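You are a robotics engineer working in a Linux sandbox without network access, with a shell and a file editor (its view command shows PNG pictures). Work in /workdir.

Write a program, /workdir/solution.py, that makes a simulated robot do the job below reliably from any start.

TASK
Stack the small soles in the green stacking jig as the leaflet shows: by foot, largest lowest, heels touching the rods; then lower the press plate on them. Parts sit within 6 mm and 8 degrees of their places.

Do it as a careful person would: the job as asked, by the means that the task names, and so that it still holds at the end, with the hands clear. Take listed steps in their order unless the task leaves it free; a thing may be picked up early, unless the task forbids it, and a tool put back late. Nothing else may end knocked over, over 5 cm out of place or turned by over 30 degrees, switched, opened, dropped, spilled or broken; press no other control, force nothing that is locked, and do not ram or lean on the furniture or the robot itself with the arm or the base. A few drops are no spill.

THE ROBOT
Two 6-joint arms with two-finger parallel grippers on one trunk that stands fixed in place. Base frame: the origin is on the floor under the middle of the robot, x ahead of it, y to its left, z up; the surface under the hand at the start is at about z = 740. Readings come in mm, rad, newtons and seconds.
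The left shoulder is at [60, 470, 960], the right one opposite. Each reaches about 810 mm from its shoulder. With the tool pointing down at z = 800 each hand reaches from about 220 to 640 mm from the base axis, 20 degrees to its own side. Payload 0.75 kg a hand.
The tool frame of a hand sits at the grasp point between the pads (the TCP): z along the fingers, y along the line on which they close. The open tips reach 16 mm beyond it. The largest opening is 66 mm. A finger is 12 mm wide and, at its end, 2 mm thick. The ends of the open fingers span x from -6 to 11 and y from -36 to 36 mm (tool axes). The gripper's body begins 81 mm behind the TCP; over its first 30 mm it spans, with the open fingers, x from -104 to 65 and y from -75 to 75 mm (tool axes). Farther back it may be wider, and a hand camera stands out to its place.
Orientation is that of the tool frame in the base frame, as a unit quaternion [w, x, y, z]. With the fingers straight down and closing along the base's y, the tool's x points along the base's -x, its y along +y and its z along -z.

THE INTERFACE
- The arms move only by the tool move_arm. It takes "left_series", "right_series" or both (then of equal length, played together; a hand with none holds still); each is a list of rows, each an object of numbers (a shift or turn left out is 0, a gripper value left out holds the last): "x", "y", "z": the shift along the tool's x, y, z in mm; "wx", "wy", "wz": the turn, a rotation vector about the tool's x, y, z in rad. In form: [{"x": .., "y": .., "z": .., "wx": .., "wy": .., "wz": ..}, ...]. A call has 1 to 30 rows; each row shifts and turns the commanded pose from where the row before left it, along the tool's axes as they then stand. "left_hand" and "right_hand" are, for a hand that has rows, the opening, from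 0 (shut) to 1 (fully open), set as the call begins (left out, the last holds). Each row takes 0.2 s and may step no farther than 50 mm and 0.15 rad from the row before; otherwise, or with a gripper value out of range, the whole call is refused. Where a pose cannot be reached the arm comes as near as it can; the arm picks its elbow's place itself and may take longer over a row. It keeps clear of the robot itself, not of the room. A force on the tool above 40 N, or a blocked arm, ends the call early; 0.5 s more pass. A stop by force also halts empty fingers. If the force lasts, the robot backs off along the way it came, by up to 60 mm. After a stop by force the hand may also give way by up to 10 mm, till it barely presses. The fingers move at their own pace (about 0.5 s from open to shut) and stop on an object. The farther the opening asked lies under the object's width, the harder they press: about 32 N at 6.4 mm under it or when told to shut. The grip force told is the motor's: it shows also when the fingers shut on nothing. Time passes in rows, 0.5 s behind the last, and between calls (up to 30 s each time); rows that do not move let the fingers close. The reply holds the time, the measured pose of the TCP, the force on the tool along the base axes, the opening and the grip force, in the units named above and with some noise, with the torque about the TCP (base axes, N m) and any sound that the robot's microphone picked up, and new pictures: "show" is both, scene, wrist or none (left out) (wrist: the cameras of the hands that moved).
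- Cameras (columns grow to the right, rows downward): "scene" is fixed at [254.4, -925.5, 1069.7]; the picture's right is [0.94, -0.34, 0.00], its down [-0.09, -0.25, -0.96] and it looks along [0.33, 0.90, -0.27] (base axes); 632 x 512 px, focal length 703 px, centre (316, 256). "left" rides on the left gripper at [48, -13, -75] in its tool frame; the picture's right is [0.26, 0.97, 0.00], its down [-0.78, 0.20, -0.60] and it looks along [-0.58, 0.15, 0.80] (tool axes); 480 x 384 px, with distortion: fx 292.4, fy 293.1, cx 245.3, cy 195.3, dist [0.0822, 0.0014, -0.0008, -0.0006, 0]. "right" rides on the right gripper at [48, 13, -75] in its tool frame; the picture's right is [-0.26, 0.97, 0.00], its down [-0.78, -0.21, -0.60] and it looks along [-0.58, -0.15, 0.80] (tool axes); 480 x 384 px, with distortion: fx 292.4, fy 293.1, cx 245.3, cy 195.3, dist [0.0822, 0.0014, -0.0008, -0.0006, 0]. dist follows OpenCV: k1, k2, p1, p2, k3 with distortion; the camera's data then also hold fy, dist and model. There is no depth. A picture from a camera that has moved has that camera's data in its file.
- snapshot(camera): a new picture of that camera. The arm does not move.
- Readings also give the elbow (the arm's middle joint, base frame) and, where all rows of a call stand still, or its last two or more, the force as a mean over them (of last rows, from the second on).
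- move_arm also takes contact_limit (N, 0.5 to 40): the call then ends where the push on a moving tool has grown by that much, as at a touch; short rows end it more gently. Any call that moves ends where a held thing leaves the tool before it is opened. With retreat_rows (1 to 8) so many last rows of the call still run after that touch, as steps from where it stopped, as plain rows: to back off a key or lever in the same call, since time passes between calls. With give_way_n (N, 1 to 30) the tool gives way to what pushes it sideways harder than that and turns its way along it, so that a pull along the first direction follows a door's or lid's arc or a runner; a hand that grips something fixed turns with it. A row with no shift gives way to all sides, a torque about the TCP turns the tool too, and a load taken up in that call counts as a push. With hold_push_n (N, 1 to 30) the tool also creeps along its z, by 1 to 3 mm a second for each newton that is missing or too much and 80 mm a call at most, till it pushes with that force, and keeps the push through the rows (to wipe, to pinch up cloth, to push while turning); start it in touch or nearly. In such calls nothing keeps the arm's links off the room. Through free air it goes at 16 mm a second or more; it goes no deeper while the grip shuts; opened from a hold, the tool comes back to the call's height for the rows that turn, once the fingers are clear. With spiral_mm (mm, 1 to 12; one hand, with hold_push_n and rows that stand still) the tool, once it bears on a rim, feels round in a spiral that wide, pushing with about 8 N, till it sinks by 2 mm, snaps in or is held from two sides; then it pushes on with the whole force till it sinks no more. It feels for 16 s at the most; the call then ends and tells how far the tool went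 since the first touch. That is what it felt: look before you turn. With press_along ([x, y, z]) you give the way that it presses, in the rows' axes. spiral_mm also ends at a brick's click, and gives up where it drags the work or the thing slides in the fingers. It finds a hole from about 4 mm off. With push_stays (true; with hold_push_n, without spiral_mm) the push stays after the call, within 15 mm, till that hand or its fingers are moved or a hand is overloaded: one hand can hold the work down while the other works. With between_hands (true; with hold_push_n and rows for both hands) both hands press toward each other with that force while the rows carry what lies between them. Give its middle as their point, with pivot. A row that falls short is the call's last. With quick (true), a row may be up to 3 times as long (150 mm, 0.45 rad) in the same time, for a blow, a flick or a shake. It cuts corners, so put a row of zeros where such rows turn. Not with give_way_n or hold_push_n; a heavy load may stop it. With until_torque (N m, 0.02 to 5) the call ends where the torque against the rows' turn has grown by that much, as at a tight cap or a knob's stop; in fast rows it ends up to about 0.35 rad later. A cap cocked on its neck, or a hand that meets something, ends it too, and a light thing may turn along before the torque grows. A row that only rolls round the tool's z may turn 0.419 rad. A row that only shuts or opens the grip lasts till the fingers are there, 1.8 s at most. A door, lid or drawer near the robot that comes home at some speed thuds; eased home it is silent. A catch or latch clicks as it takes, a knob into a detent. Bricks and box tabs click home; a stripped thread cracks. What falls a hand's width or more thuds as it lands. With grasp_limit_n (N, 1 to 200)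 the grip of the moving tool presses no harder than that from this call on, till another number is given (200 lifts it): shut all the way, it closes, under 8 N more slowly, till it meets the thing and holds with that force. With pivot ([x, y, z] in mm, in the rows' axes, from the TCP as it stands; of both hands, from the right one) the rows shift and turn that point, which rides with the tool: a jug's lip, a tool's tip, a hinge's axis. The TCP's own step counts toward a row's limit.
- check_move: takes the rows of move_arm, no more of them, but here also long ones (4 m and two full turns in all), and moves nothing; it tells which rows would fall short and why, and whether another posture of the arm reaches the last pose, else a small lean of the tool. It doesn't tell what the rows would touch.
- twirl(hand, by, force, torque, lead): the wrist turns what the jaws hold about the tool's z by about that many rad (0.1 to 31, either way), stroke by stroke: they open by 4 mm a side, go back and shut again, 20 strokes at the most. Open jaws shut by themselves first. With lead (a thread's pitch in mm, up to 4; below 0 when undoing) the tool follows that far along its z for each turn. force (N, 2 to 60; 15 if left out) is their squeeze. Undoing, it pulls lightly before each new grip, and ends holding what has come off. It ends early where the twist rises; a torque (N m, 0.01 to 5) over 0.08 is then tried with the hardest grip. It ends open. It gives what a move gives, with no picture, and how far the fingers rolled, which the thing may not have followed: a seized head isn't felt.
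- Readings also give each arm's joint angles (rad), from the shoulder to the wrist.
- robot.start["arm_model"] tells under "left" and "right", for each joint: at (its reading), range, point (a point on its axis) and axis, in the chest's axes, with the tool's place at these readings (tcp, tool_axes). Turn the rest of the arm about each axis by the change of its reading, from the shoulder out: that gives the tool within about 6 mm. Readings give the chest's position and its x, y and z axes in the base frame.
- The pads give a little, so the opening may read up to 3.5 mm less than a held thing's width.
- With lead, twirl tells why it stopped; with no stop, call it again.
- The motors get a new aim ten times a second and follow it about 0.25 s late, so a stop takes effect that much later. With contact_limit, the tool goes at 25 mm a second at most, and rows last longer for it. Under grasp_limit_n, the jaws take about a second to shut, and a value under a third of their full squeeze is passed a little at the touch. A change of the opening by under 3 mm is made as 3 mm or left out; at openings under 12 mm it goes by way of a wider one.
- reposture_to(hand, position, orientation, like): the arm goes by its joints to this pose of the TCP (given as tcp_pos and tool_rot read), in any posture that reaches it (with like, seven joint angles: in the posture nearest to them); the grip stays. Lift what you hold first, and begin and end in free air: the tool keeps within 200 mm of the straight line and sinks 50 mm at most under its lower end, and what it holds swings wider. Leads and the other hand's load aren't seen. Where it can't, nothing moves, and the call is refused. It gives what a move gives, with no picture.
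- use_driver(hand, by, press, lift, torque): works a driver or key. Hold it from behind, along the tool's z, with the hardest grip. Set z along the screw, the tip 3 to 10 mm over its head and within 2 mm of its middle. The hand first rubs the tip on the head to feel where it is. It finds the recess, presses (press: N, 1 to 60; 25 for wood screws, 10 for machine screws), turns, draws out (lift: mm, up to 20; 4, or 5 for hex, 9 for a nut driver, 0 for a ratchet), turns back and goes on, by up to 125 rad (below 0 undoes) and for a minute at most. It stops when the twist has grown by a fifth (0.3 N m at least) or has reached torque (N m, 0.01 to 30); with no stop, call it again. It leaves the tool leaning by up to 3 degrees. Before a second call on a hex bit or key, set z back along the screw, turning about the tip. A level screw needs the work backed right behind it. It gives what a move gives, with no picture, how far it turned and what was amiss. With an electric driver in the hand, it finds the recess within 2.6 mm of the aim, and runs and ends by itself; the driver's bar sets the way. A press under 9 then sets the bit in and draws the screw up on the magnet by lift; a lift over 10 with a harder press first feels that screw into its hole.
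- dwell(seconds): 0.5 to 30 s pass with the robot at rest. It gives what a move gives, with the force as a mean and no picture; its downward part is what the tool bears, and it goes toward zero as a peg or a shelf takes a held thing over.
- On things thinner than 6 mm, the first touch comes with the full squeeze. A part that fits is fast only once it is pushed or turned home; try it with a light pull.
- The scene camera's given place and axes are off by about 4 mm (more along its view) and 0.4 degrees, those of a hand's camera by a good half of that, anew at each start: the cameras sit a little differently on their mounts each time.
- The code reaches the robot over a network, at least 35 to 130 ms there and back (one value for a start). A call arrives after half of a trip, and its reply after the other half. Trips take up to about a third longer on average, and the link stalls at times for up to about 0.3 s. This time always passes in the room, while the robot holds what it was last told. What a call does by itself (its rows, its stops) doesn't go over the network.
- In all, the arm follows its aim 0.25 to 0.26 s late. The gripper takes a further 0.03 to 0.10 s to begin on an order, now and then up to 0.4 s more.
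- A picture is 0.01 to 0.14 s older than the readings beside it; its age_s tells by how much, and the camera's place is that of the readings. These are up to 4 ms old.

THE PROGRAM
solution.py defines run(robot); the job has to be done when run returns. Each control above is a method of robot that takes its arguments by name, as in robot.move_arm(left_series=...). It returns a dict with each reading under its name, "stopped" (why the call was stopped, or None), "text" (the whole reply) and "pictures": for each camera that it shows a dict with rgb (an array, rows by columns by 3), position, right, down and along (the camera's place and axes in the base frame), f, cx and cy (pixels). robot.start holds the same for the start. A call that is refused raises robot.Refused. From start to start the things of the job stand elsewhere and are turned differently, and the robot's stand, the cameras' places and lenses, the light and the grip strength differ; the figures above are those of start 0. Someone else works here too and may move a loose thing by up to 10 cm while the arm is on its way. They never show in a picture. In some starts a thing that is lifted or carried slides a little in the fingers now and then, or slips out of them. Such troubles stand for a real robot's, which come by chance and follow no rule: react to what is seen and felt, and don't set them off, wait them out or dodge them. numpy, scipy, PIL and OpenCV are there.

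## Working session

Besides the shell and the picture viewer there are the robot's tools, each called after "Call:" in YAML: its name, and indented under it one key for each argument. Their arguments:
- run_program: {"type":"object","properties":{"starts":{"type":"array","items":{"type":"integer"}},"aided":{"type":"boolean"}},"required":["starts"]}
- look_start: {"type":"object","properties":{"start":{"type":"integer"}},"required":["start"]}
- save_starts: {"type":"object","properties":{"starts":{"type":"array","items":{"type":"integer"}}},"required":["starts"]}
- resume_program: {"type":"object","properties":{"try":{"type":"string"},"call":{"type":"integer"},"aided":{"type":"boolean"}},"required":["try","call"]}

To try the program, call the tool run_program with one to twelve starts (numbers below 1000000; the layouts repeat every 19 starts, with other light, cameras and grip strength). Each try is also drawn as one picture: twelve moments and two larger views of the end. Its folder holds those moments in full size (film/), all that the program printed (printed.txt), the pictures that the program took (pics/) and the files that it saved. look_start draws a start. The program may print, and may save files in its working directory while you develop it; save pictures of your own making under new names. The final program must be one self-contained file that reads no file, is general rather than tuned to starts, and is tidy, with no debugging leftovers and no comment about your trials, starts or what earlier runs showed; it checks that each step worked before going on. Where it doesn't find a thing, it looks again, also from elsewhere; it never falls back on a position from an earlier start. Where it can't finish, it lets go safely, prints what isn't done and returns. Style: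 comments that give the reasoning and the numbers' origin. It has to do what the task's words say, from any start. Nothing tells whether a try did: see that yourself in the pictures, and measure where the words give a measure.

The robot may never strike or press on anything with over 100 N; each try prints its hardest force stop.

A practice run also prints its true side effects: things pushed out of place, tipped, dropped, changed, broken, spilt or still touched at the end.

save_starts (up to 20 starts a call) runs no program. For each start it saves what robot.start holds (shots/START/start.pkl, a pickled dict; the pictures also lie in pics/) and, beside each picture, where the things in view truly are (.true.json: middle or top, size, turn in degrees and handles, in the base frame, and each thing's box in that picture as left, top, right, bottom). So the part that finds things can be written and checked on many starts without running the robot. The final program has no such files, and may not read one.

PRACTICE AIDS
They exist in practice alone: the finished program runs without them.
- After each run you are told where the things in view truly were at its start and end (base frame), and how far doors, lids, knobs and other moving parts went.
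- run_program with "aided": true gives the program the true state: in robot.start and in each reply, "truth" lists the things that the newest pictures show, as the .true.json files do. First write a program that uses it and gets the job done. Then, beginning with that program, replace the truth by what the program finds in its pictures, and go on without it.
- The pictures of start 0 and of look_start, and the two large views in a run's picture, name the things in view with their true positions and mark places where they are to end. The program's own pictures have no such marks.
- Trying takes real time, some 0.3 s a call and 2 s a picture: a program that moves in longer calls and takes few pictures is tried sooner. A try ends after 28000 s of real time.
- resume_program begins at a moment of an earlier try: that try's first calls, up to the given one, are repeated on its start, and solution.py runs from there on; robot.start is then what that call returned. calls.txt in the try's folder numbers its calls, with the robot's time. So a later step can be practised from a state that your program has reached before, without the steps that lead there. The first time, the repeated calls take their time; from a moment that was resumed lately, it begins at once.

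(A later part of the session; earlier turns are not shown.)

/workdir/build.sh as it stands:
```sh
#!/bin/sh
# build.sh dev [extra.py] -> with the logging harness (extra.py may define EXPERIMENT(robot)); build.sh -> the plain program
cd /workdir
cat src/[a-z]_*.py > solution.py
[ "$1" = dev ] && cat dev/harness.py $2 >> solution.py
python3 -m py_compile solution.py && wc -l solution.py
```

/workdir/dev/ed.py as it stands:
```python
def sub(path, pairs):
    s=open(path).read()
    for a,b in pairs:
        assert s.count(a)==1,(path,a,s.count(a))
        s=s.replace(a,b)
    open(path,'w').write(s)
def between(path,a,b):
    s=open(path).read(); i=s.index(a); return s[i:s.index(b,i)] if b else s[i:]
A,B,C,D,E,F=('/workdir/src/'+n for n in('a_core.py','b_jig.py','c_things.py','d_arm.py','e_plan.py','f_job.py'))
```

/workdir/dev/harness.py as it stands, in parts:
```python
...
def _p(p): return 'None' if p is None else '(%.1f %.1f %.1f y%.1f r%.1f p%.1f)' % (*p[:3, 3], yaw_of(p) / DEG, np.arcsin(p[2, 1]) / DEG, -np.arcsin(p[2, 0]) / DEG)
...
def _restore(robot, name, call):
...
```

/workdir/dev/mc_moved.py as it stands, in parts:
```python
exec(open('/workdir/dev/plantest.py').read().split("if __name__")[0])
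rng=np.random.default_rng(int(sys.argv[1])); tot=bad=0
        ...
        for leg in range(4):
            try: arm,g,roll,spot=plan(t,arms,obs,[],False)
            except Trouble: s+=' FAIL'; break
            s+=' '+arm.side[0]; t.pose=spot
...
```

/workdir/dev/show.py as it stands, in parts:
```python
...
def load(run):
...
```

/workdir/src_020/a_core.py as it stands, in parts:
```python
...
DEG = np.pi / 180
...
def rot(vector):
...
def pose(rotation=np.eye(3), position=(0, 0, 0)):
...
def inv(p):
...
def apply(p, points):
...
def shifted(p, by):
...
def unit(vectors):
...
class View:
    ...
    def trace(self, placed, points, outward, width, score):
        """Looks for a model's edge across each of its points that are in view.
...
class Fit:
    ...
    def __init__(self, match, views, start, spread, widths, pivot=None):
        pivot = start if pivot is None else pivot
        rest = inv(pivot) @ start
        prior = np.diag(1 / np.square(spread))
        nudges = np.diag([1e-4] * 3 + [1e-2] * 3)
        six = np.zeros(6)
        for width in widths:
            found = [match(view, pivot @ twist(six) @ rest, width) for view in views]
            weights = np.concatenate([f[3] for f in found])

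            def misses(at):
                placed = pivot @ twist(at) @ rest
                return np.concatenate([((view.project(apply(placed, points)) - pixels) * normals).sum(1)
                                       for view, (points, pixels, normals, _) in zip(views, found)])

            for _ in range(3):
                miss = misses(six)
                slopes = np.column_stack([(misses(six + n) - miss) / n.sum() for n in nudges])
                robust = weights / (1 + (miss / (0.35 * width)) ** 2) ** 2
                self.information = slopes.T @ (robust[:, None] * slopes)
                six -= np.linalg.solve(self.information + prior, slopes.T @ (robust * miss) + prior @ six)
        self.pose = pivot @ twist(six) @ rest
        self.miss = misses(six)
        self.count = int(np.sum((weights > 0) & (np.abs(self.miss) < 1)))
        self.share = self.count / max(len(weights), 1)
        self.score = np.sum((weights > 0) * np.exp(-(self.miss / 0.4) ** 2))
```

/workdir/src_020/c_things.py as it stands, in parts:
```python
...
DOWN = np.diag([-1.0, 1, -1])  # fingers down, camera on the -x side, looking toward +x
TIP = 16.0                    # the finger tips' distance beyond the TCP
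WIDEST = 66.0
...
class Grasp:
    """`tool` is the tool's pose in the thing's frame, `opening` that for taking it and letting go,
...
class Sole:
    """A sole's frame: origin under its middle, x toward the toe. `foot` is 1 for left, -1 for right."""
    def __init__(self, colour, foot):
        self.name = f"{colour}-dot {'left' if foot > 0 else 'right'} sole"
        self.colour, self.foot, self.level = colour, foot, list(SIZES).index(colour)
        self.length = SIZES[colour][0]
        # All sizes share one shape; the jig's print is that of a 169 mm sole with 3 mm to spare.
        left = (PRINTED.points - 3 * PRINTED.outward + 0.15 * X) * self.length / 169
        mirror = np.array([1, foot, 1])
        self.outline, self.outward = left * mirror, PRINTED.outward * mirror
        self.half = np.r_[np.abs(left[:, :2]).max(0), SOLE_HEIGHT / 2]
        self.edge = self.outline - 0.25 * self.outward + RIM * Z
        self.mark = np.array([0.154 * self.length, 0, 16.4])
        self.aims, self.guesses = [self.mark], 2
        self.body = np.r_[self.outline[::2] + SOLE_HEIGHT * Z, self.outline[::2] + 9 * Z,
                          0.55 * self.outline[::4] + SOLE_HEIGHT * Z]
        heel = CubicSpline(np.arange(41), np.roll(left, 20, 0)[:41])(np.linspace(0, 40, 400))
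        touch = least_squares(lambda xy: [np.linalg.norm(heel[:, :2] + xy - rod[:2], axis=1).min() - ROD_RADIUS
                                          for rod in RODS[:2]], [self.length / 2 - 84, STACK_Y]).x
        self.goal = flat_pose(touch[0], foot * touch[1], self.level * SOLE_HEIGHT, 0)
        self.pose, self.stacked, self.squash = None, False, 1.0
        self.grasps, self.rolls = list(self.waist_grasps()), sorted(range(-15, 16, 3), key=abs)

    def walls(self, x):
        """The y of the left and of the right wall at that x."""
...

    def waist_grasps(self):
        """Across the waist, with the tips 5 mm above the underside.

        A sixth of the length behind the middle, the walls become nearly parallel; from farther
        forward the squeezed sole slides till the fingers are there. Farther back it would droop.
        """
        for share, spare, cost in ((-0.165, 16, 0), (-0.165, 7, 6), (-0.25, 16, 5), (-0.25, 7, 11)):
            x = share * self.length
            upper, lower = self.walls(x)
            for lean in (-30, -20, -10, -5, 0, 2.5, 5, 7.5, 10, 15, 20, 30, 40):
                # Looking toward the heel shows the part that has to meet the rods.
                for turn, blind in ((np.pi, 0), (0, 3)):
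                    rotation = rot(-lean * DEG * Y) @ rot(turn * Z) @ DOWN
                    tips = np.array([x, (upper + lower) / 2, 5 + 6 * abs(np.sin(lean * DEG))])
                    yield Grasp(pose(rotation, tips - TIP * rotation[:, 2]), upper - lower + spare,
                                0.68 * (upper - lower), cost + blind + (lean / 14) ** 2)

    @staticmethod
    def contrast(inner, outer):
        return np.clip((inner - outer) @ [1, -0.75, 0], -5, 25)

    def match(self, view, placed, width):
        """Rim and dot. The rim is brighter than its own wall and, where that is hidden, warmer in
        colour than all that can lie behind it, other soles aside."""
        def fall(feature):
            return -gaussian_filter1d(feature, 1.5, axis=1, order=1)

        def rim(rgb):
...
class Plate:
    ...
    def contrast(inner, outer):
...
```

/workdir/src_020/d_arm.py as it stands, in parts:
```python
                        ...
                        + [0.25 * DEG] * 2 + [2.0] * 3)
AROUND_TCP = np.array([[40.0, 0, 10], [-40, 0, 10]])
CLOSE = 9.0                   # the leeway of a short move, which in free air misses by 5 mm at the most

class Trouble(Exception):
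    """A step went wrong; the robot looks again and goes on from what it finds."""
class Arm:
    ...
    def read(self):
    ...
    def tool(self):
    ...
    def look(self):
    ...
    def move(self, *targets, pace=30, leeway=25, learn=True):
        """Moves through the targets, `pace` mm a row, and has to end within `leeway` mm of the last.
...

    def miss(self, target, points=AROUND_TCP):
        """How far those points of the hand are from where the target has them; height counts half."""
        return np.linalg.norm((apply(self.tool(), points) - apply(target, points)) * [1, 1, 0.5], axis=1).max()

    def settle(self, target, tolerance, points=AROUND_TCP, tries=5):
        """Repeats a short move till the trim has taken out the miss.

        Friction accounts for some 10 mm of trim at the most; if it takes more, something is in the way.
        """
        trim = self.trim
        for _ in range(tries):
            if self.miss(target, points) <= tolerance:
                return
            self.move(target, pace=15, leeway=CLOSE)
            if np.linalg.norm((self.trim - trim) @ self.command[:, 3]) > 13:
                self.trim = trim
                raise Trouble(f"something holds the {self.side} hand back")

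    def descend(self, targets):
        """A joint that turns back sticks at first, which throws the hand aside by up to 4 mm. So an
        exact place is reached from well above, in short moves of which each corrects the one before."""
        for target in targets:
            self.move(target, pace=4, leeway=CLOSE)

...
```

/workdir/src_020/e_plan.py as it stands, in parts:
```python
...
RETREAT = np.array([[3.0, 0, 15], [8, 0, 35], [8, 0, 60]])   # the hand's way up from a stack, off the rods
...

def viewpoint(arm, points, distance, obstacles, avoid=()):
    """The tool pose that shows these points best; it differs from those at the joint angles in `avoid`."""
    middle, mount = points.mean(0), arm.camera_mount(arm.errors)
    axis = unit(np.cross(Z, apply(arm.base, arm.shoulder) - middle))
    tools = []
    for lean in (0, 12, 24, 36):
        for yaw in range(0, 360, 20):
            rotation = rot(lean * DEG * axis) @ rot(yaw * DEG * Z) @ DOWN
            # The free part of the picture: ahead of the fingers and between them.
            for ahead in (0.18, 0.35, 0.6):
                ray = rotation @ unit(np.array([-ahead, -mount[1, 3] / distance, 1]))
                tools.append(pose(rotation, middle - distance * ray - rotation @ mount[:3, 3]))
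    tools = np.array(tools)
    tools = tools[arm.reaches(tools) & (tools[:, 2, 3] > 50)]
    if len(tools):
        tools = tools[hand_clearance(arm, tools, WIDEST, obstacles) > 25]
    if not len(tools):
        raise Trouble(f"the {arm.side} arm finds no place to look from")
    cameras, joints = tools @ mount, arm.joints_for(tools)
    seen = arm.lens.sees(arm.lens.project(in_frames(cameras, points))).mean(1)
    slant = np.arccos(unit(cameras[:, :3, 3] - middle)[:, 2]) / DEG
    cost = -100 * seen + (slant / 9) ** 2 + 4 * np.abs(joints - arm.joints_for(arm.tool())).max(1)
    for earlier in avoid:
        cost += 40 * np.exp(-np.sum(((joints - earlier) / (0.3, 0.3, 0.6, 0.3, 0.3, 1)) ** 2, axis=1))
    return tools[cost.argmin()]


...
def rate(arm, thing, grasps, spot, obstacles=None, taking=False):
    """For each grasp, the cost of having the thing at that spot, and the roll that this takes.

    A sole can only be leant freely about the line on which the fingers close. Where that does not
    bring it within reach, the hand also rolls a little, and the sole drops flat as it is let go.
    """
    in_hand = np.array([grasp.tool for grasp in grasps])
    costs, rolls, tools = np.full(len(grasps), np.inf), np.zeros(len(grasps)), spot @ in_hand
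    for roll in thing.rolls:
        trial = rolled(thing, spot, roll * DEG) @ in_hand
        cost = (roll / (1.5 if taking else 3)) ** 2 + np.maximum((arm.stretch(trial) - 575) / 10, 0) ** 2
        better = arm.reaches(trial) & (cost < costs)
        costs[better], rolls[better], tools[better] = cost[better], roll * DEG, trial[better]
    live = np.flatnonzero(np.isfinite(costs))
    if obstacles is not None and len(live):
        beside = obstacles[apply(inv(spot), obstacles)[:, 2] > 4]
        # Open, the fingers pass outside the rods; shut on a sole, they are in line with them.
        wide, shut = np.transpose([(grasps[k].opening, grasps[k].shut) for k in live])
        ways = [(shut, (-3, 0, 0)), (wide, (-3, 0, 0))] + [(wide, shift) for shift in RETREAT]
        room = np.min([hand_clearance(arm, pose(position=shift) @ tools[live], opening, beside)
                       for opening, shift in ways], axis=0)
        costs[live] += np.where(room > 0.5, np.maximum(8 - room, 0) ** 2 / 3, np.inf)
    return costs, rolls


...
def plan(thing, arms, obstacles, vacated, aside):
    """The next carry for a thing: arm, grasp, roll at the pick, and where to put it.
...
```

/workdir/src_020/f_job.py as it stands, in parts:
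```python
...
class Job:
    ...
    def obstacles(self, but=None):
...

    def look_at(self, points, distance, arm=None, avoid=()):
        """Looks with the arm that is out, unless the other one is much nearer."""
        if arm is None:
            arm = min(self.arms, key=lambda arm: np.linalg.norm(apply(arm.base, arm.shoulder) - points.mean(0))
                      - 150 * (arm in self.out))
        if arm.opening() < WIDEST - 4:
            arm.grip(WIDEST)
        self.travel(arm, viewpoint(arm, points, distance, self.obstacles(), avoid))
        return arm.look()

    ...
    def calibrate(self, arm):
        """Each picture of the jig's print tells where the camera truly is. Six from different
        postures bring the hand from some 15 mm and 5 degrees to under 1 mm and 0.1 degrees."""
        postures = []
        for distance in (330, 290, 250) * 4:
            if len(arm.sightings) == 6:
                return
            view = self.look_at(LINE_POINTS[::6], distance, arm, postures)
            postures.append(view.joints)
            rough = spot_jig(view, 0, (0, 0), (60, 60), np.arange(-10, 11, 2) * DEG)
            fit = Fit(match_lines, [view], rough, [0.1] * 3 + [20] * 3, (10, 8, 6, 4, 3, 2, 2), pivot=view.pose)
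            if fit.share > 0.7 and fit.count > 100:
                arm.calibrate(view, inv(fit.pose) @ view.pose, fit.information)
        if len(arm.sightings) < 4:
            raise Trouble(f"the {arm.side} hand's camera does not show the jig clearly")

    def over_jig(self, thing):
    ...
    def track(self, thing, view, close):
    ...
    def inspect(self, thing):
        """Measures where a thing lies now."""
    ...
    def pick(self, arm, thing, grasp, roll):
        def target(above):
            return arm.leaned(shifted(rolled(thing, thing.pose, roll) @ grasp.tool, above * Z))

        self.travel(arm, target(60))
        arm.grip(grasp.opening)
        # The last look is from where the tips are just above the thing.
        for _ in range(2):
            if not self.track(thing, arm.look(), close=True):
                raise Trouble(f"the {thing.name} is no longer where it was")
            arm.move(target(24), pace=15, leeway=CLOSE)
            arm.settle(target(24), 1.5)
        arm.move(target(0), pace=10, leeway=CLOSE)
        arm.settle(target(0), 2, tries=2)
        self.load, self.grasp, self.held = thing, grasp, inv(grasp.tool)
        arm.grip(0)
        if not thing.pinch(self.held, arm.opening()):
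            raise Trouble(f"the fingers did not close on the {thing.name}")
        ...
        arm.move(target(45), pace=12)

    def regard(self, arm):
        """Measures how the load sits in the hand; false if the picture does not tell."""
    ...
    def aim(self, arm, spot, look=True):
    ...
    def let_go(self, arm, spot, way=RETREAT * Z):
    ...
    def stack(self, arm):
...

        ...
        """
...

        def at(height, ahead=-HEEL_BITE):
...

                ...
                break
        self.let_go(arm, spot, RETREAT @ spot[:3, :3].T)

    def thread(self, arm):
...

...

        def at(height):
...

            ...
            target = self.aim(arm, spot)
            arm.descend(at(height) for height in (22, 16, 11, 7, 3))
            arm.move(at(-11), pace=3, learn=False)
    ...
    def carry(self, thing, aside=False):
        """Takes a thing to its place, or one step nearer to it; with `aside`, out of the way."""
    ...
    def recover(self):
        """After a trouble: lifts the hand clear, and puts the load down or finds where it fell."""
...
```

```bash
cd /workdir && cat > /tmp/e.py <<'E'
exec(open('/workdir/dev/ed.py').read())
sub(D,[(between(D,"    def settle(","    def descend("),""),("CLOSE = 9.0                   # the leeway of a short move, which in free air misses by 5 mm at the most","CLOSE = 12.0                  # the leeway of a short move, which in free air misses by 8 mm at the most"),
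(between(D,"    def miss(","    def descend("),'''    def miss(self, target):
        """How far points 40 mm before and behind the TCP are from their target; height counts half."""
        points = np.array([[40.0, 0, 10], [-40, 0, 10]])
        return np.linalg.norm((apply(self.tool(), points) - apply(target, points)) * [1, 1, 0.5], axis=1).max()

''') if 0 else ("AROUND_TCP = np.array([[40.0, 0, 10], [-40, 0, 10]])\n","")])
sub(D,[(between(D,"    def miss(","    def descend("),'''    def miss(self, target):
        """How far points 40 mm before and behind the TCP are from their target; height counts half."""
        points = np.array([[40.0, 0, 10], [-40, 0, 10]])
        return np.linalg.norm((apply(self.tool(), points) - apply(target, points)) * [1, 1, 0.5], axis=1).max()

''')])
sub(E,[("def viewpoint(arm, points, distance, obstacles, avoid=()):","def viewpoint(arm, points, distance, obstacles, avoid, slant):"),
("""    slant = np.arccos(unit(cameras[:, :3, 3] - middle)[:, 2]) / DEG
    cost = -100 * seen + (slant / 9) ** 2 +""","""    slants = np.arccos(unit(cameras[:, :3, 3] - middle)[:, 2]) / DEG
    cost = -100 * seen + ((slants - slant) / 9) ** 2 +""")])
sub(F,[("def look_at(self, points, distance, arm=None, avoid=()):","def look_at(self, points, distance, arm=None, avoid=(), slant=0):"),
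("self.obstacles(), avoid))","self.obstacles(), avoid, slant))"),
("""        for _ in range(3):
            view = self.look_at(apply(thing.pose, thing.edge[::3]), 210)
""","""        postures = []
        for _ in range(3):
            # From straight above, the outline of the sole below would hug that of the top one.
            view = self.look_at(apply(thing.pose, thing.edge[::3]), 210, avoid=postures, slant=25 * self.over_jig(thing))
            postures.append(view.joints)
"""),
(between(F,"        # The last look is from where","        self.load, self.grasp, self.held = thing"),'''        # The second look is from where the tips are just above the thing.
        for heights in ((42, 33, 26), (19, 12, 6, 0)):
            if not self.track(thing, arm.look(), close=True):
                raise Trouble(f"the {thing.name} is no longer where it was")
            arm.descend(map(target, heights))
'''),
(between(F,"        for _ in range(3):\n            target = self.aim(arm, spot)\n            arm.move(at(22)","        self.let_go(arm, spot, RETREAT @"),'''        for _ in range(3):
            target = self.aim(arm, spot)
            wanted = at(1.5) @ self.held
            arm.move(at(22), pace=10, leeway=CLOSE)
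            arm.descend(map(at, (16, 11, 6, 1.5)))
            self.regard(arm)
            if arm.miss(wanted @ inv(self.held)) < 2.2:
                break
'''),
("arm.descend(at(height) for height in (22, 16, 11, 7, 3))","arm.descend(map(at, (22, 16, 11, 7, 3)))")])
sub(D,[("self.move(target, pace=4, leeway=CLOSE)","self.move(target, pace=5, leeway=CLOSE)")])
E
python3 /tmp/e.py; cat > dev/exp_roll.py <<'E'


def EXPERIMENT(robot):
    global rolled
    job = _restore(robot, RUN, CALL); job.ready = job.found_jig = True; t = job.things[IDX]; base = rolled
    for lift, comp in TRIALS:
        def rolled(thing, spot, roll):
            if spot is not thing.goal: return base(thing, spot, roll)
            heel = pose(position=(-thing.half[0] + 15) * X)
            return base(thing, shifted(spot, lift * (roll != 0) * Z) @ heel @ pose(rot(-comp * roll * Z)) @ inv(heel), roll)
        try:
            job.inspect(t)
            for g, c in zip(t.grasps, [g.cost for g in Sole(t.colour, t.foot).grasps]): g.cost = c
            job.carry(t); job.inspect(t)
            let = [l for l in open('trace.txt') if 'LETGO' in l][-1].split('(')[1].strip()
            print(lift, comp, let, _p(inv(t.goal) @ t.pose)[:24])
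        except Trouble as e: print(e); job.recover()
RUN, CALL, IDX = '020_start54', 275, 4
TRIALS = [(0, 0), (3, 0), (6, 0), (0, .35), (3, .35), (3, 0), (6, 0), (0, .35), (-3, 0), (3, .2)]
E
./build.sh dev dev/exp_roll.py; sed -n 273,277p runs/020_start54/calls.txt | cut -c1-100
```

```text
1583 solution.py
273 510.4 s move_arm
274 512.4 s move_arm
275 514.7 s move_arm
276 514.8 s snapshot
277 520.0 s move_arm
```

Call:
resume_program:
  try: "020_start54"
  call: 275
  aided: true

```text
start 54: the program ran to its end; ended at 1001 s after 343 calls; force stops 0; side effects: none; picture: runs/021_start54/film.png
truly, at the start (base frame, mm): red-dot right sole middle [565.0, 345.0, 758.0], turned -90.0 degrees; yellow-dot left sole middle [572.0, 254.0, 758.0], turned -97.0 degrees; green-dot right sole middle [549.0, 168.0, 758.0], turned -95.0 degrees; blue-dot left sole middle [451.0, 272.0, 758.0], turned -7.0 degrees; green-dot left sole middle [557.0, -225.0, 758.0], turned -90.0 degrees; yellow-dot right sole middle [580.0, -307.0, 758.0], turned -94.0 degrees; red-dot left sole middle [555.0, -403.0, 758.0], turned -95.0 degrees; blue-dot right sole middle [380.0, 226.0, 758.0], turned 176.0 degrees; press plate middle [345.0, -339.0, 766.0], turned 86.0 degrees; press plate board middle [501.0, -310.0, 748.0], turned -92.0 degrees; sole board middle [502.0, 259.0, 744.0], turned -93.0 degrees; stacking jig middle [540.0, -30.0, 796.0], turned -90.0 degrees
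truly, at the end (base frame, mm): red-dot right sole middle [531.0, -84.0, 782.0], turned -90.0 degrees; yellow-dot left sole middle [572.0, 254.0, 758.0], turned -97.0 degrees; green-dot right sole middle [538.0, -83.0, 763.0], turned -90.0 degrees; blue-dot left sole middle [523.0, 24.0, 801.0], turned -90.0 degrees; green-dot left sole middle [540.0, 18.0, 763.0], turned -93.0 degrees; yellow-dot right sole middle [580.0, -307.0, 758.0], turned -94.0 degrees; red-dot left sole middle [535.0, 14.0, 782.0], turned -95.0 degrees; blue-dot right sole middle [380.0, 226.0, 758.0], turned 176.0 degrees; press plate middle [345.0, -339.0, 766.0], turned 86.0 degrees; stacking jig middle [540.0, -30.0, 796.0], turned -90.0 degrees; stacking leaflet middle [807.0, 24.0, 873.0], turned -94.0 degrees; sole board middle [502.0, 259.0, 744.0], turned -93.0 degrees; press plate board middle [501.0, -310.0, 748.0], turned -92.0 degrees
0 0 -1.3 -1.4 5.7 y0.3 r-8.5 p-0.4) (-1.0 -1.7 -0.9 y-1.6 r-
3 0 -2.7 -1.8 9.7 y0.0 r-8.9 p-0.4) (-1.2 -3.7 -0.7 y-3.9 r-
6 0 -1.8 -1.1 11.3 y0.3 r-9.0 p-0.3) (-1.0 -0.7 -1.0 y-0.4 r-
0 0.35 -2.8 1.9 0.5 y1.9 r-5.1 p0.2) (-0.5 6.1 -0.7 y7.5 r0.0
3 0.35 -1.7 1.7 7.9 y3.8 r-8.9 p-0.5) (-1.1 2.7 -0.7 y3.3 r0.0
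3 0 -2.2 -1.7 8.2 y0.1 r-11.9 p-0.1) (-1.4 -4.7 -0.3 y-5.0 r-
6 0 -12.0 0.3 8.9 y2.2 r-8.3 p-8.8) (-1.0 -3.0 -0.6 y-3.2 r-
0 0.35 -2.8 2.7 3.9 y3.2 r-8.7 p0.2) (-0.5 6.1 -1.0 y8.0 r0.0
the blue-dot left sole does not show well in the hand
3 0.2 -1.3 -0.3 11.5 y2.6 r-12.0 p-0.5) (-1.0 -0.2 -0.8 y0.3 r0.
calls 618 sim 1001 real 264
```

```bash
cd /workdir && cat > /tmp/a.py <<'E'
import pickle,sys,numpy as np,re
run=sys.argv[1]
L=pickle.load(open(f'/workdir/runs/{run}/log.pkl','rb')); last={}; j=[540,-30]; ev=[]
for i,v in enumerate(L['views']):
    for name in('red-dot left sole','green-dot left sole'):
        t=v['truth'].get(name)
        if t:
            c=(t['centre'][0]-j[0],t['centre'][1]-j[1],t['yaw'])
            if c!=last.get(name): ev.append((v['n'],'%s %s'%(name[:3],c)))
            last[name]=c
for l in open(f'/workdir/runs/{run}/trace.txt'):
    w=l.split()
    if w[2] in('PLAN','LETGO','TROUBLE'): ev.append((int(w[0]),w[2]+' '+' '.join(w[6:])))
    if w[2]=='fit' and w[3]=='regard':
        d=l.split(' d(')[1].split(')')[0]
        if max(abs(float(x)) for x in re.findall(r'-?\d+\.\d',d))>2.5: ev.append((int(w[0]),'   slide '+d+' '+w[9]))
for e in sorted(ev,key=lambda e:e[0]): print(*e)
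E
python3 /tmp/a.py 021_start54
```

```text
277 red (-9.0, 52.0, -92.0)
277 gre (-2.0, 52.0, -92.0)
277 PLAN left F x-23 lean7/0 roll-9 goal
291 red (-9.0, 51.0, -93.0)
291 gre (-2.0, 51.0, -92.0)
291    slide -0.3 0.0 -5.6 y-1.3 r0.4 p0.7 s0.95
299 LETGO goal (-1.3 -1.4 5.7 y0.3 r-8.5 p-0.4)
306 PLAN left F x-23 lean7/0 roll-9 goal
320 red (-8.0, 50.0, -93.0)
320 gre (-1.0, 50.0, -93.0)
320    slide 0.9 0.1 -5.7 y-1.2 r0.3 p0.1 s1.00
328 LETGO goal (-2.7 -1.8 9.7 y0.0 r-8.9 p-0.4)
335 PLAN left F x-23 lean7/0 roll-9 goal
349 red (-8.0, 48.0, -94.0)
349 gre (-1.0, 49.0, -93.0)
349    slide 0.3 0.1 -5.1 y-1.1 r0.2 p-0.5 s0.98
357 LETGO goal (-1.8 -1.1 11.3 y0.3 r-9.0 p-0.3)
364 PLAN left F x-23 lean7/0 roll-9 goal
378 red (-7.0, 47.0, -94.0)
378    slide 0.5 0.1 -5.0 y-1.0 r0.4 p0.4 s0.96
386 LETGO goal (-2.8 1.9 0.5 y1.9 r-5.1 p0.2)
393 PLAN left F x-23 lean5/0 roll-9 goal
415 LETGO goal (-1.7 1.7 7.9 y3.8 r-8.9 p-0.5)
422 PLAN left F x-23 lean5/0 roll-9 goal
436 red (-7.0, 46.0, -95.0)
436    slide 1.2 0.3 -5.0 y-0.9 r0.3 p-0.1 s0.96
451 LETGO goal (-2.2 -1.7 8.2 y0.1 r-11.9 p-0.1)
458 PLAN left F x-23 lean7/0 roll-9 goal
472 red (-6.0, 45.0, -95.0)
472 gre (-1.0, 48.0, -93.0)
481    slide 1.2 0.4 4.6 y0.5 r-0.6 p-3.4 s0.89
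487    slide -2.0 -0.4 -5.9 y-0.4 r0.6 p4.7 s0.94
494    slide -8.5 -0.7 1.2 y0.6 r0.2 p-9.5 s0.74
494 LETGO goal (-12.0 0.3 8.9 y2.2 r-8.3 p-8.8)
501 PLAN left F x-23 lean7/0 roll-9 goal
515 red (-6.0, 44.0, -95.0)
515 gre (0.0, 48.0, -93.0)
515    slide 1.6 0.2 -5.6 y-0.8 r0.5 p-0.4 s0.98
530 LETGO goal (-2.8 2.7 3.9 y3.2 r-8.7 p0.2)
537 PLAN left F x-23 lean5/0 roll-9 goal
551 red (-5.0, 44.0, -95.0)
551    slide 1.3 0.2 -3.7 y-0.7 r0.0 p-0.7 s0.96
559    slide -8.3 -0.5 1.8 y0.6 r0.5 p-9.6 s0.71
560 TROUBLE sole does not show well in the hand
564    slide 7.9 0.6 -3.1 y-0.8 r0.2 p9.6 s0.98
570 LETGO relay (2.1 0.6 0.4 y-0.3 r0.1 p-0.3)
575 PLAN left F x-23 lean7/0 roll0 goal
599    slide -4.1 -0.3 1.2 y0.3 r-0.0 p-5.1 s0.70
606    slide 4.0 0.3 -1.6 y-0.3 r-0.3 p5.3 s0.87
613 LETGO goal (-1.3 -0.3 11.5 y2.6 r-12.0 p-0.5)
```

```bash
cd /workdir; cat > /tmp/e.py <<'E'
exec(open('/workdir/dev/ed.py').read())
sub(C,[(between(C,"    def waist_grasps(self):","    @staticmethod\n    def contrast(inner, outer):\n        return np.clip"),'''    def side_grasps(self):
        """Across the sole where its walls are parallel, with the tips 5 mm above the underside.

        That is behind the waist and at the ball; from between them, the squeezed sole slides in the
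        fingers. The ball is wide, but so far from the rods that the hand can lean and reach farther.
        """
        for share, place in ((-0.165, 0), (-0.25, 5), (0.2, 3)):
            x = share * self.length
            upper, lower = self.walls(x)
            for opening, tight in ((upper - lower + 16, 0), (upper - lower + 6.5, 6)):
                if opening - 16 * (not tight) + 10 * (not tight) > WIDEST:
                    continue
                for lean in (-30, -20, -10, -5, 0, 2.5, 5, 7.5, 10, 15, 20, 25, 30, 35, 40):
                    # Looking toward the heel shows the part that has to meet the rods.
                    for turn, blind in ((np.pi, 0), (0, 3)):
                        rotation = rot(-lean * DEG * Y) @ rot(turn * Z) @ DOWN
                        tips = np.array([x + 6 * np.tan(lean * DEG) * (share > 0), (upper + lower) / 2, 5 + 6 * abs(np.sin(lean * DEG))])
                        yield Grasp(pose(rotation, tips - TIP * rotation[:, 2]), opening,
                                    0.68 * (upper - lower), place + tight + blind + (lean / 14) ** 2)

'''),("list(self.waist_grasps())","list(self.side_grasps())")])
sub(E,[("cost = (roll / (1.5 if taking else 3)) ** 2 +","cost = (roll / 1.5) ** 2 +")])
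sub('/workdir/dev/plantest.py',[("            try: arm,g,roll,spot=plan(t,arms,obs,[],False)\n            except Trouble as e:","            try: arm,g,roll,spot=plan(t,arms,obs,[],False)\n            except TypeError as e:")])
sub('/workdir/dev/mc_moved.py',[("except Trouble:","except TypeError:")])
E
python3 /tmp/e.py; python3 - <<'E'
exec(open('/workdir/dev/common.py').read())
s=Sole('green',1)
print([(x,np.round(s.walls(x*s.length),1).tolist()) for x in(.12,.16,.18,.2,.22,.24,.28)])
E
python3 dev/plantest.py 0 16 3 5 6 10 1 2
```

```text
[(0.12, [31.6, -31.0]), (0.16, [32.0, -31.7]), (0.18, [32.1, -31.9]), (0.2, [32.0, -32.1]), (0.22, [31.8, -32.1]), (0.24, [31.5, -32.1]), (0.28, [30.3, -31.7])]
0 [540. -30.] 19s
  gL: r[F x-27 l0 c0,0](-192,-15,-90) l[F x-27 l10 r-6 c0,23] | gR: l[F x-27 l0 c0,0](-192,-15,-90) r[F x-27 l7 c0,0] | rL: r[F x-25 l0 c0,0](-192,-30,-90) l[F x34 l30 r-3 c0,6] | rR: l[F x-25 l0 c0,0](-192,-15,-105) r[F x-25 l5 c0,0] | bL: l[F x31 l30 c1,2] | bR: l[F x-23 l0 c0,0](-192,-15,-105) r[F x-23 l2 c0,0] | yL: l[F x29 l30 c0,1] | yR: r[F x-21 l2 c0,0] | pP: r[az59 l15 c0,0]
16 [540. -30.] 15s
  gL: r[F x-27 l0 c0,0](-192,-15,-90) l[F x-27 l10 r-6 c0,23] | gR: l[F x-27 l0 c0,0](-192,-15,-90) r[F x-27 l7 c0,0] | rL: r[F x-25 l0 c0,0](-192,-30,-90) l[F x34 l30 r-3 c0,6] | rR: l[F x-25 l0 c0,0](-192,-15,-105) r[F x-25 l5 c0,0] | bL: l[F x31 l30 c1,2] | bR: l[F x-23 l0 c0,0](-192,-15,-105) r[F x-23 l2 c0,0] | yL: l[F x29 l30 c0,1] | yR: r[F x-21 l2 c0,0] | pP: r[az30 l15 c0,0]
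3 [540.  20.] 15s
  gL: r[F x-27 l0 c0,0](-192,0,75) l[F x-27 l7 c0,0] | gR: l[F x-27 l0 c0,0](-192,-15,75) r[F x-27 l7 r6 c0,18] | rL: r[F x-25 l0 c0,0](-192,-30,-90) l[F x-25 l5 c0,0] | rR: l[F x-25 l0 c0,0](-192,-15,75) r[F x34 l30 c0,2] | bL: l[F x30 l20 c0,0] | bR: l[F x-23 l0 c0,0](-192,-15,75) r[F x31 l30 c0,0] | yL: l[F x-21 l5 c0,0] | yR: r[F x29 l30 c0,0] | pP: r[az75 l25 c0,0]
5 [540.  20.] 15s
  gL: r[F x-27 l0 c0,0](-192,0,75) l[F x-27 l7 c0,0] | gR: l[F x-27 l0 c0,0](-192,-15,75) r[F x-27 l7 r6 c0,18] | rL: r[F x-25 l0 c0,0](-192,-30,-90) l[F x-25 l5 c0,0] | rR: l[F x-25 l0 c0,0](-192,-15,75) r[F x34 l30 c0,2] | bL: l[F x30 l20 c0,0] | bR: l[F x-23 l0 c0,0](-192,-15,75) r[F x31 l30 c0,0] | yL: l[F x-21 l5 c0,0] | yR: r[F x29 l30 c0,0] | pP: r[az59 l25 c0,0]
6 [540.  20.] 15s
  gL: r[F x-27 l0 c0,0](-192,0,75) l[F x-27 l7 c0,0] | gR: l[F x-27 l0 c0,0](-192,-15,75) r[F x-27 l7 r6 c0,18] | rL: r[F x-25 l0 c0,0](-192,-30,-90) l[F x-25 l5 c0,0] | rR: l[F x-25 l0 c0,0](-192,-15,75) r[F x34 l30 c0,2] | bL: l[F x30 l20 c0,0] | bR: l[F x-23 l0 c0,0](-192,-15,75) r[F x31 l30 c0,0] | yL: l[F x-21 l5 c0,0] | yR: r[F x29 l30 c0,0] | pP: r[az59 l25 c0,0]
10 [540.  70.] 8s
  gL: r[F x-27 l10 c0,0](-192,30,90) l[F x-27 l0 c0,0] | gR: l[F x-27 l10 r-9 c0,48] | rL: r[F x-25 l10 c0,0](-192,30,75) l[F x-25 l0 c0,0] | rR: l[F x-25 l20 c0,0](-192,30,75) l[F x35 l35 r-3 c0,11] | bL: l[F x-23 l0 c0,0] | bR: l[F x32 l35 c0,1] | yL: l[F x-21 l7 c0,2] | yR: r[F x30 l40 pr-3 r3 c4,6] | pP: r[az75 l35 c0,2]
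1 [490.  20.] 9s
  gL: r[F x-27 l0 c0,0](-192,-15,75) l[F x-27 l0 c0,0] | gR: l[F x-27 l0 c0,0](-192,-15,75) r[F x-27 l7 c0,0] | rL: r[F x-25 l15 c0,0](-192,-30,75) l[F x-25 l0 c0,0] | rR: l[F x-25 l0 c0,0](-192,-30,75) r[F x-25 l5 c0,0] | bL: l[F x29 l7 c0,0] | bR: l[F x33 l40 c0,2] | yL: l[F x-21 l0 c0,0] | yR: r[F x-21 l7 c0,2] | pP: r[az30 l15 c0,0]
2 [490. -30.] 13s
  gL: r[F x-27 l0 c0,0](-192,-15,-90) l[F x-27 l7 c0,0] | gR: l[F x-27 l0 c0,0](-192,-15,-90) r[F x-27 l0 c0,0] | rL: r[F x-25 l0 c0,0](-192,-30,-90) l[F x-25 l5 c0,0] | rR: l[F x-25 l0 c0,0](-192,-30,-105) r[F x-25 l0 c0,0] | bL: l[F x-23 l2 c0,1] | bR: l[F x-23 l0 c0,0](-192,-30,-105) r[F x-23 l0 c0,0] | yL: l[F x-21 l5 c0,0] | yR: r[F x-21 l0 c0,0] | pP: r[az-15 l15 c0,0]
```

```bash
cd /workdir && cat > dev/exp_ball.py <<'E'


def EXPERIMENT(robot):
    job = _restore(robot, RUN, CALL); job.ready = job.found_jig = True; t = job.things[IDX]
    for k in range(8):
        try:
            job.inspect(t)
            for g, c in zip(t.grasps, [g.cost for g in Sole(t.colour, t.foot).grasps]): g.cost = c + (20 * (g.tool[0, 0] > 0) if k > 4 else 0)
            job.carry(t); job.inspect(t)
            let = [l for l in open('trace.txt') if 'LETGO' in l][-1].split('(')[1].strip()
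            print(let, _p(inv(t.goal) @ t.pose)[:24])
        except Trouble as e: print(e); job.recover()
RUN, CALL, IDX = '020_start54', 275, 4
E
./build.sh dev dev/exp_ball.py
```

```text
1580 solution.py
```

Call:
resume_program:
  try: "020_start54"
  call: 275
  aided: true

```text
start 54: the program ran to its end; ended at 883 s after 287 calls; force stops 0; side effects: none; picture: runs/022_start54/film.png
truly, at the start (base frame, mm): red-dot right sole middle [565.0, 345.0, 758.0], turned -90.0 degrees; yellow-dot left sole middle [572.0, 254.0, 758.0], turned -97.0 degrees; green-dot right sole middle [549.0, 168.0, 758.0], turned -95.0 degrees; blue-dot left sole middle [451.0, 272.0, 758.0], turned -7.0 degrees; green-dot left sole middle [557.0, -225.0, 758.0], turned -90.0 degrees; yellow-dot right sole middle [580.0, -307.0, 758.0], turned -94.0 degrees; red-dot left sole middle [555.0, -403.0, 758.0], turned -95.0 degrees; blue-dot right sole middle [380.0, 226.0, 758.0], turned 176.0 degrees; press plate middle [345.0, -339.0, 766.0], turned 86.0 degrees; press plate board middle [501.0, -310.0, 748.0], turned -92.0 degrees; sole board middle [502.0, 259.0, 744.0], turned -93.0 degrees; stacking jig middle [540.0, -30.0, 796.0], turned -90.0 degrees
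truly, at the end (base frame, mm): red-dot right sole middle [531.0, -84.0, 782.0], turned -90.0 degrees; yellow-dot left sole middle [572.0, 254.0, 758.0], turned -97.0 degrees; green-dot right sole middle [538.0, -83.0, 763.0], turned -90.0 degrees; blue-dot left sole middle [523.0, 24.0, 801.0], turned -90.0 degrees; green-dot left sole middle [539.0, 20.0, 763.0], turned -94.0 degrees; yellow-dot right sole middle [580.0, -307.0, 758.0], turned -94.0 degrees; red-dot left sole middle [532.0, 19.0, 782.0], turned -95.0 degrees; blue-dot right sole middle [380.0, 226.0, 758.0], turned 176.0 degrees; press plate middle [345.0, -339.0, 766.0], turned 86.0 degrees; stacking jig middle [540.0, -30.0, 796.0], turned -90.0 degrees; stacking leaflet middle [807.0, 24.0, 873.0], turned -94.0 degrees; sole board middle [502.0, 259.0, 744.0], turned -93.0 degrees; press plate board middle [501.0, -310.0, 748.0], turned -92.0 degrees
-0.5 -1.1 5.2 y0.4 r-0.9 p-1.6) (0.2 -1.4 -0.8 y-0.3 r-0
0.2 1.4 0.0 y-0.1 r0.2 p-1.0) (-0.1 0.7 -0.7 y0.3 r-0.
-2.1 1.1 2.0 y-0.0 r-0.4 p1.4) (-1.2 0.2 -0.9 y0.5 r-0.
-3.1 0.5 3.5 y-0.3 r-0.0 p1.9) (1.5 0.3 -0.7 y0.6 r-0.0
-0.9 -1.2 2.8 y1.5 r-0.8 p-0.7) (-0.1 -0.7 -0.7 y0.3 r-0
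-2.3 -0.9 4.6 y-0.1 r-1.3 p-0.7) (-0.9 -0.2 -0.9 y0.2 r-0
-1.5 0.2 0.5 y0.3 r0.4 p-2.1) (-1.0 0.4 -0.9 y1.0 r-0.
-3.0 0.5 1.3 y-0.0 r-0.6 p2.2) (-1.2 -0.5 -1.1 y-0.1 r-
calls 562 sim 882 real 237
```

```bash
cd /workdir && python3 /tmp/a.py 022_start54; grep regard runs/022_start54/trace.txt | head -12 | cut -c1-200| sed 's/blue-dot left sole/bL/'
```

```text
277 red (-9.0, 52.0, -92.0)
277 gre (-2.0, 52.0, -92.0)
277 PLAN left F x33 lean35/0 roll0 goal
291 gre (-2.0, 51.0, -92.0)
291    slide -1.2 0.8 2.9 y-0.9 r-0.4 p0.5 s0.96
293    slide -0.6 0.8 3.4 y-0.7 r0.0 p3.1 s1.00
299 red (-9.0, 51.0, -93.0)
299 gre (-2.0, 51.0, -93.0)
306    slide -1.2 -0.5 2.2 y-0.0 r-1.2 p4.9 s0.88
313 LETGO goal (-0.5 -1.1 5.2 y0.4 r-0.9 p-1.6)
319 PLAN left F x33 lean35/0 roll0 goal
335    slide -1.0 0.7 4.8 y-0.8 r-0.4 p4.5 s0.88
341 red (-9.0, 51.0, -94.0)
348    slide -1.5 -0.5 3.4 y0.2 r-1.0 p5.2 s0.88
355 red (-9.0, 51.0, -93.0)
355 LETGO goal (0.2 1.4 0.0 y-0.1 r0.2 p-1.0)
361 PLAN left F x33 lean35/0 roll0 goal
383 LETGO goal (-2.1 1.1 2.0 y-0.0 r-0.4 p1.4)
387 red (-8.0, 51.0, -93.0)
387 gre (-1.0, 51.0, -93.0)
389 PLAN left F x33 lean35/0 roll0 goal
411 LETGO goal (-3.1 0.5 3.5 y-0.3 r-0.0 p1.9)
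417 PLAN left F x33 lean35/0 roll0 goal
431 red (-8.0, 50.0, -93.0)
431 gre (-1.0, 50.0, -93.0)
431    slide -1.2 0.3 3.4 y0.7 r-0.5 p1.4 s0.91
433    slide -0.8 0.7 3.3 y-0.9 r0.0 p3.0 s1.00
439 LETGO goal (-0.9 -1.2 2.8 y1.5 r-0.8 p-0.7)
443 red (-7.0, 50.0, -93.0)
445 PLAN left F x33 lean35/0 roll0 goal
459    slide -1.0 1.1 7.8 y-0.3 r-0.2 p3.3 s0.96
467 red (-8.0, 51.0, -93.0)
467    slide 0.9 -1.2 -3.1 y1.4 r-0.6 p-2.2 s0.83
468 gre (-1.0, 50.0, -94.0)
474 red (-9.0, 51.0, -93.0)
474 gre (-2.0, 50.0, -94.0)
474    slide -1.1 -0.5 3.2 y0.3 r-1.1 p4.8 s0.90
481 red (-10.0, 49.0, -95.0)
481 gre (-2.0, 49.0, -94.0)
481 LETGO goal (-2.3 -0.9 4.6 y-0.1 r-1.3 p-0.7)
485 red (-9.0, 49.0, -95.0)
485 gre (-2.0, 50.0, -94.0)
487 PLAN left F x33 lean35/0 roll0 goal
501 red (-9.0, 50.0, -95.0)
501    slide 0.7 1.0 8.3 y-0.0 r0.3 p2.7 s0.96
509 red (-9.0, 50.0, -94.0)
509    slide 0.8 -1.1 -2.7 y1.2 r0.0 p-2.0 s0.94
516    slide -0.7 -0.5 2.0 y0.1 r-1.5 p3.2 s0.92
523 red (-9.0, 49.0, -95.0)
523 LETGO goal (-1.5 0.2 0.5 y0.3 r0.4 p-2.1)
529 PLAN left F x33 lean35/0 roll0 goal
543 red (-9.0, 50.0, -95.0)
543    slide -1.2 1.5 5.0 y-1.1 r-0.2 p3.3 s0.97
558 LETGO goal (-3.0 0.5 1.3 y-0.0 r-0.6 p2.2)
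562 red (-8.0, 49.0, -95.0)
562 gre (-1.0, 50.0, -94.0)
291   535    fit regard bL v3 n71 s0.96 sc46 (-19.5 48.4 83.3 y-6.4 r-0.3 p1.3) d(-1.2 0.8 2.9 y-0.9 r-0.4 p0.5) true(-19 49 81.5 y-6 t1)
293   537    fit regard bL v4 n65 s1.00 sc54 (12.0 57.8 74.1 y-1.9 r-2.4 p1.2) d(-0.6 0.8 3.4 y-0.7 r0.0 p3.1) true(13 58 68.5 y-1 t3)
299   544    fit regard bL v5 n64 s0.85 sc43 (-16.9 52.8 40.1 y1.9 r0.1 p-1.0) d(0.5 -0.8 -0.9 y1.4 r0.6 p-1.2) true(-17 53 36.5 y2 t2)
300   544    fit regard bL v6 n60 s0.80 sc41 (-16.8 53.2 39.3 y1.9 r0.6 p-1.6) d(0.2 0.2 -0.3 y0.1 r0.5 p-0.6) true(-17 53 36.5 y2 t1)
306   552    fit regard bL v7 n64 s0.88 sc46 (-19.0 51.8 43.5 y0.1 r-1.4 p4.9) d(-1.2 -0.5 2.2 y-0.0 r-1.2 p4.9) true(-18 52 38.5 y0 t1)
307   552    fit regard bL v8 n62 s0.85 sc44 (-18.9 51.5 43.3 y0.2 r-2.4 p4.9) d(0.0 -0.3 -0.1 y0.0 r-1.0 p-0.0) true(-18 52 38.5 y0 t1)
313   560    fit regard bL v9 n70 s0.95 sc51 (-17.5 51.9 43.0 y0.3 r-0.9 p-1.4) d(0.4 -0.0 -0.4 y-0.1 r-0.3 p-1.2) true(-17 52 39.5 y0 t4)
333   587    fit regard bL v14 n79 s0.96 sc43 (-17.5 52.3 81.1 y-0.0 r-0.6 p0.3) d(0.9 0.2 0.1 y0.3 r-0.5 p0.0) true(-17 53 79.5 y0 t0)
335   589    fit regard bL v15 n60 s0.88 sc54 (12.0 56.9 70.9 y-1.6 r-2.1 p3.5) d(-1.0 0.7 4.8 y-0.8 r-0.4 p4.5) true(13 57 64.5 y-1 t2)
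341   597    fit regard bL v16 n64 s0.80 sc44 (-16.9 54.1 37.3 y2.4 r0.3 p-0.7) d(0.7 -0.8 -2.3 y1.7 r0.9 p-0.9) true(-17 54 35.5 y2 t0)
342   597    fit regard bL v17 n63 s0.79 sc44 (-16.9 54.2 37.2 y2.4 r0.4 p-0.6) d(0.0 0.1 0.1 y0.0 r0.1 p0.1) true(-17 54 35.5 y2 t0)
348   605    fit regard bL v18 n66 s0.88 sc47 (-19.5 52.8 44.1 y-0.1 r-1.1 p5.5) d(-1.5 -0.5 3.4 y0.2 r-1.0 p5.2) true(-18 53 38.5 y0 t1)
```

```bash
cd /workdir; grep "regard" runs/022_start54/trace.txt | awk '{print $1,$8}' | tr '\n' ' '; python3 dev/show.py 022_start54 3 4 5 7 15 $(grep "regard" runs/022_start54/trace.txt | awk '$1==459{print substr($8,2)}')
```

```text
291 v3 293 v4 299 v5 300 v6 306 v7 307 v8 313 v9 333 v14 335 v15 341 v16 342 v17 348 v18 349 v19 355 v20 375 v25 377 v26 383 v27 403 v32 405 v33 411 v34 431 v39 433 v40 439 v41 459 v46 461 v47 467 v48 468 v49 474 v50 475 v51 481 v52 501 v57 503 v58 509 v59 510 v60 516 v61 517 v62 523 v63 543 v68 545 v69 551 v70 552 v71 558 v72 
```

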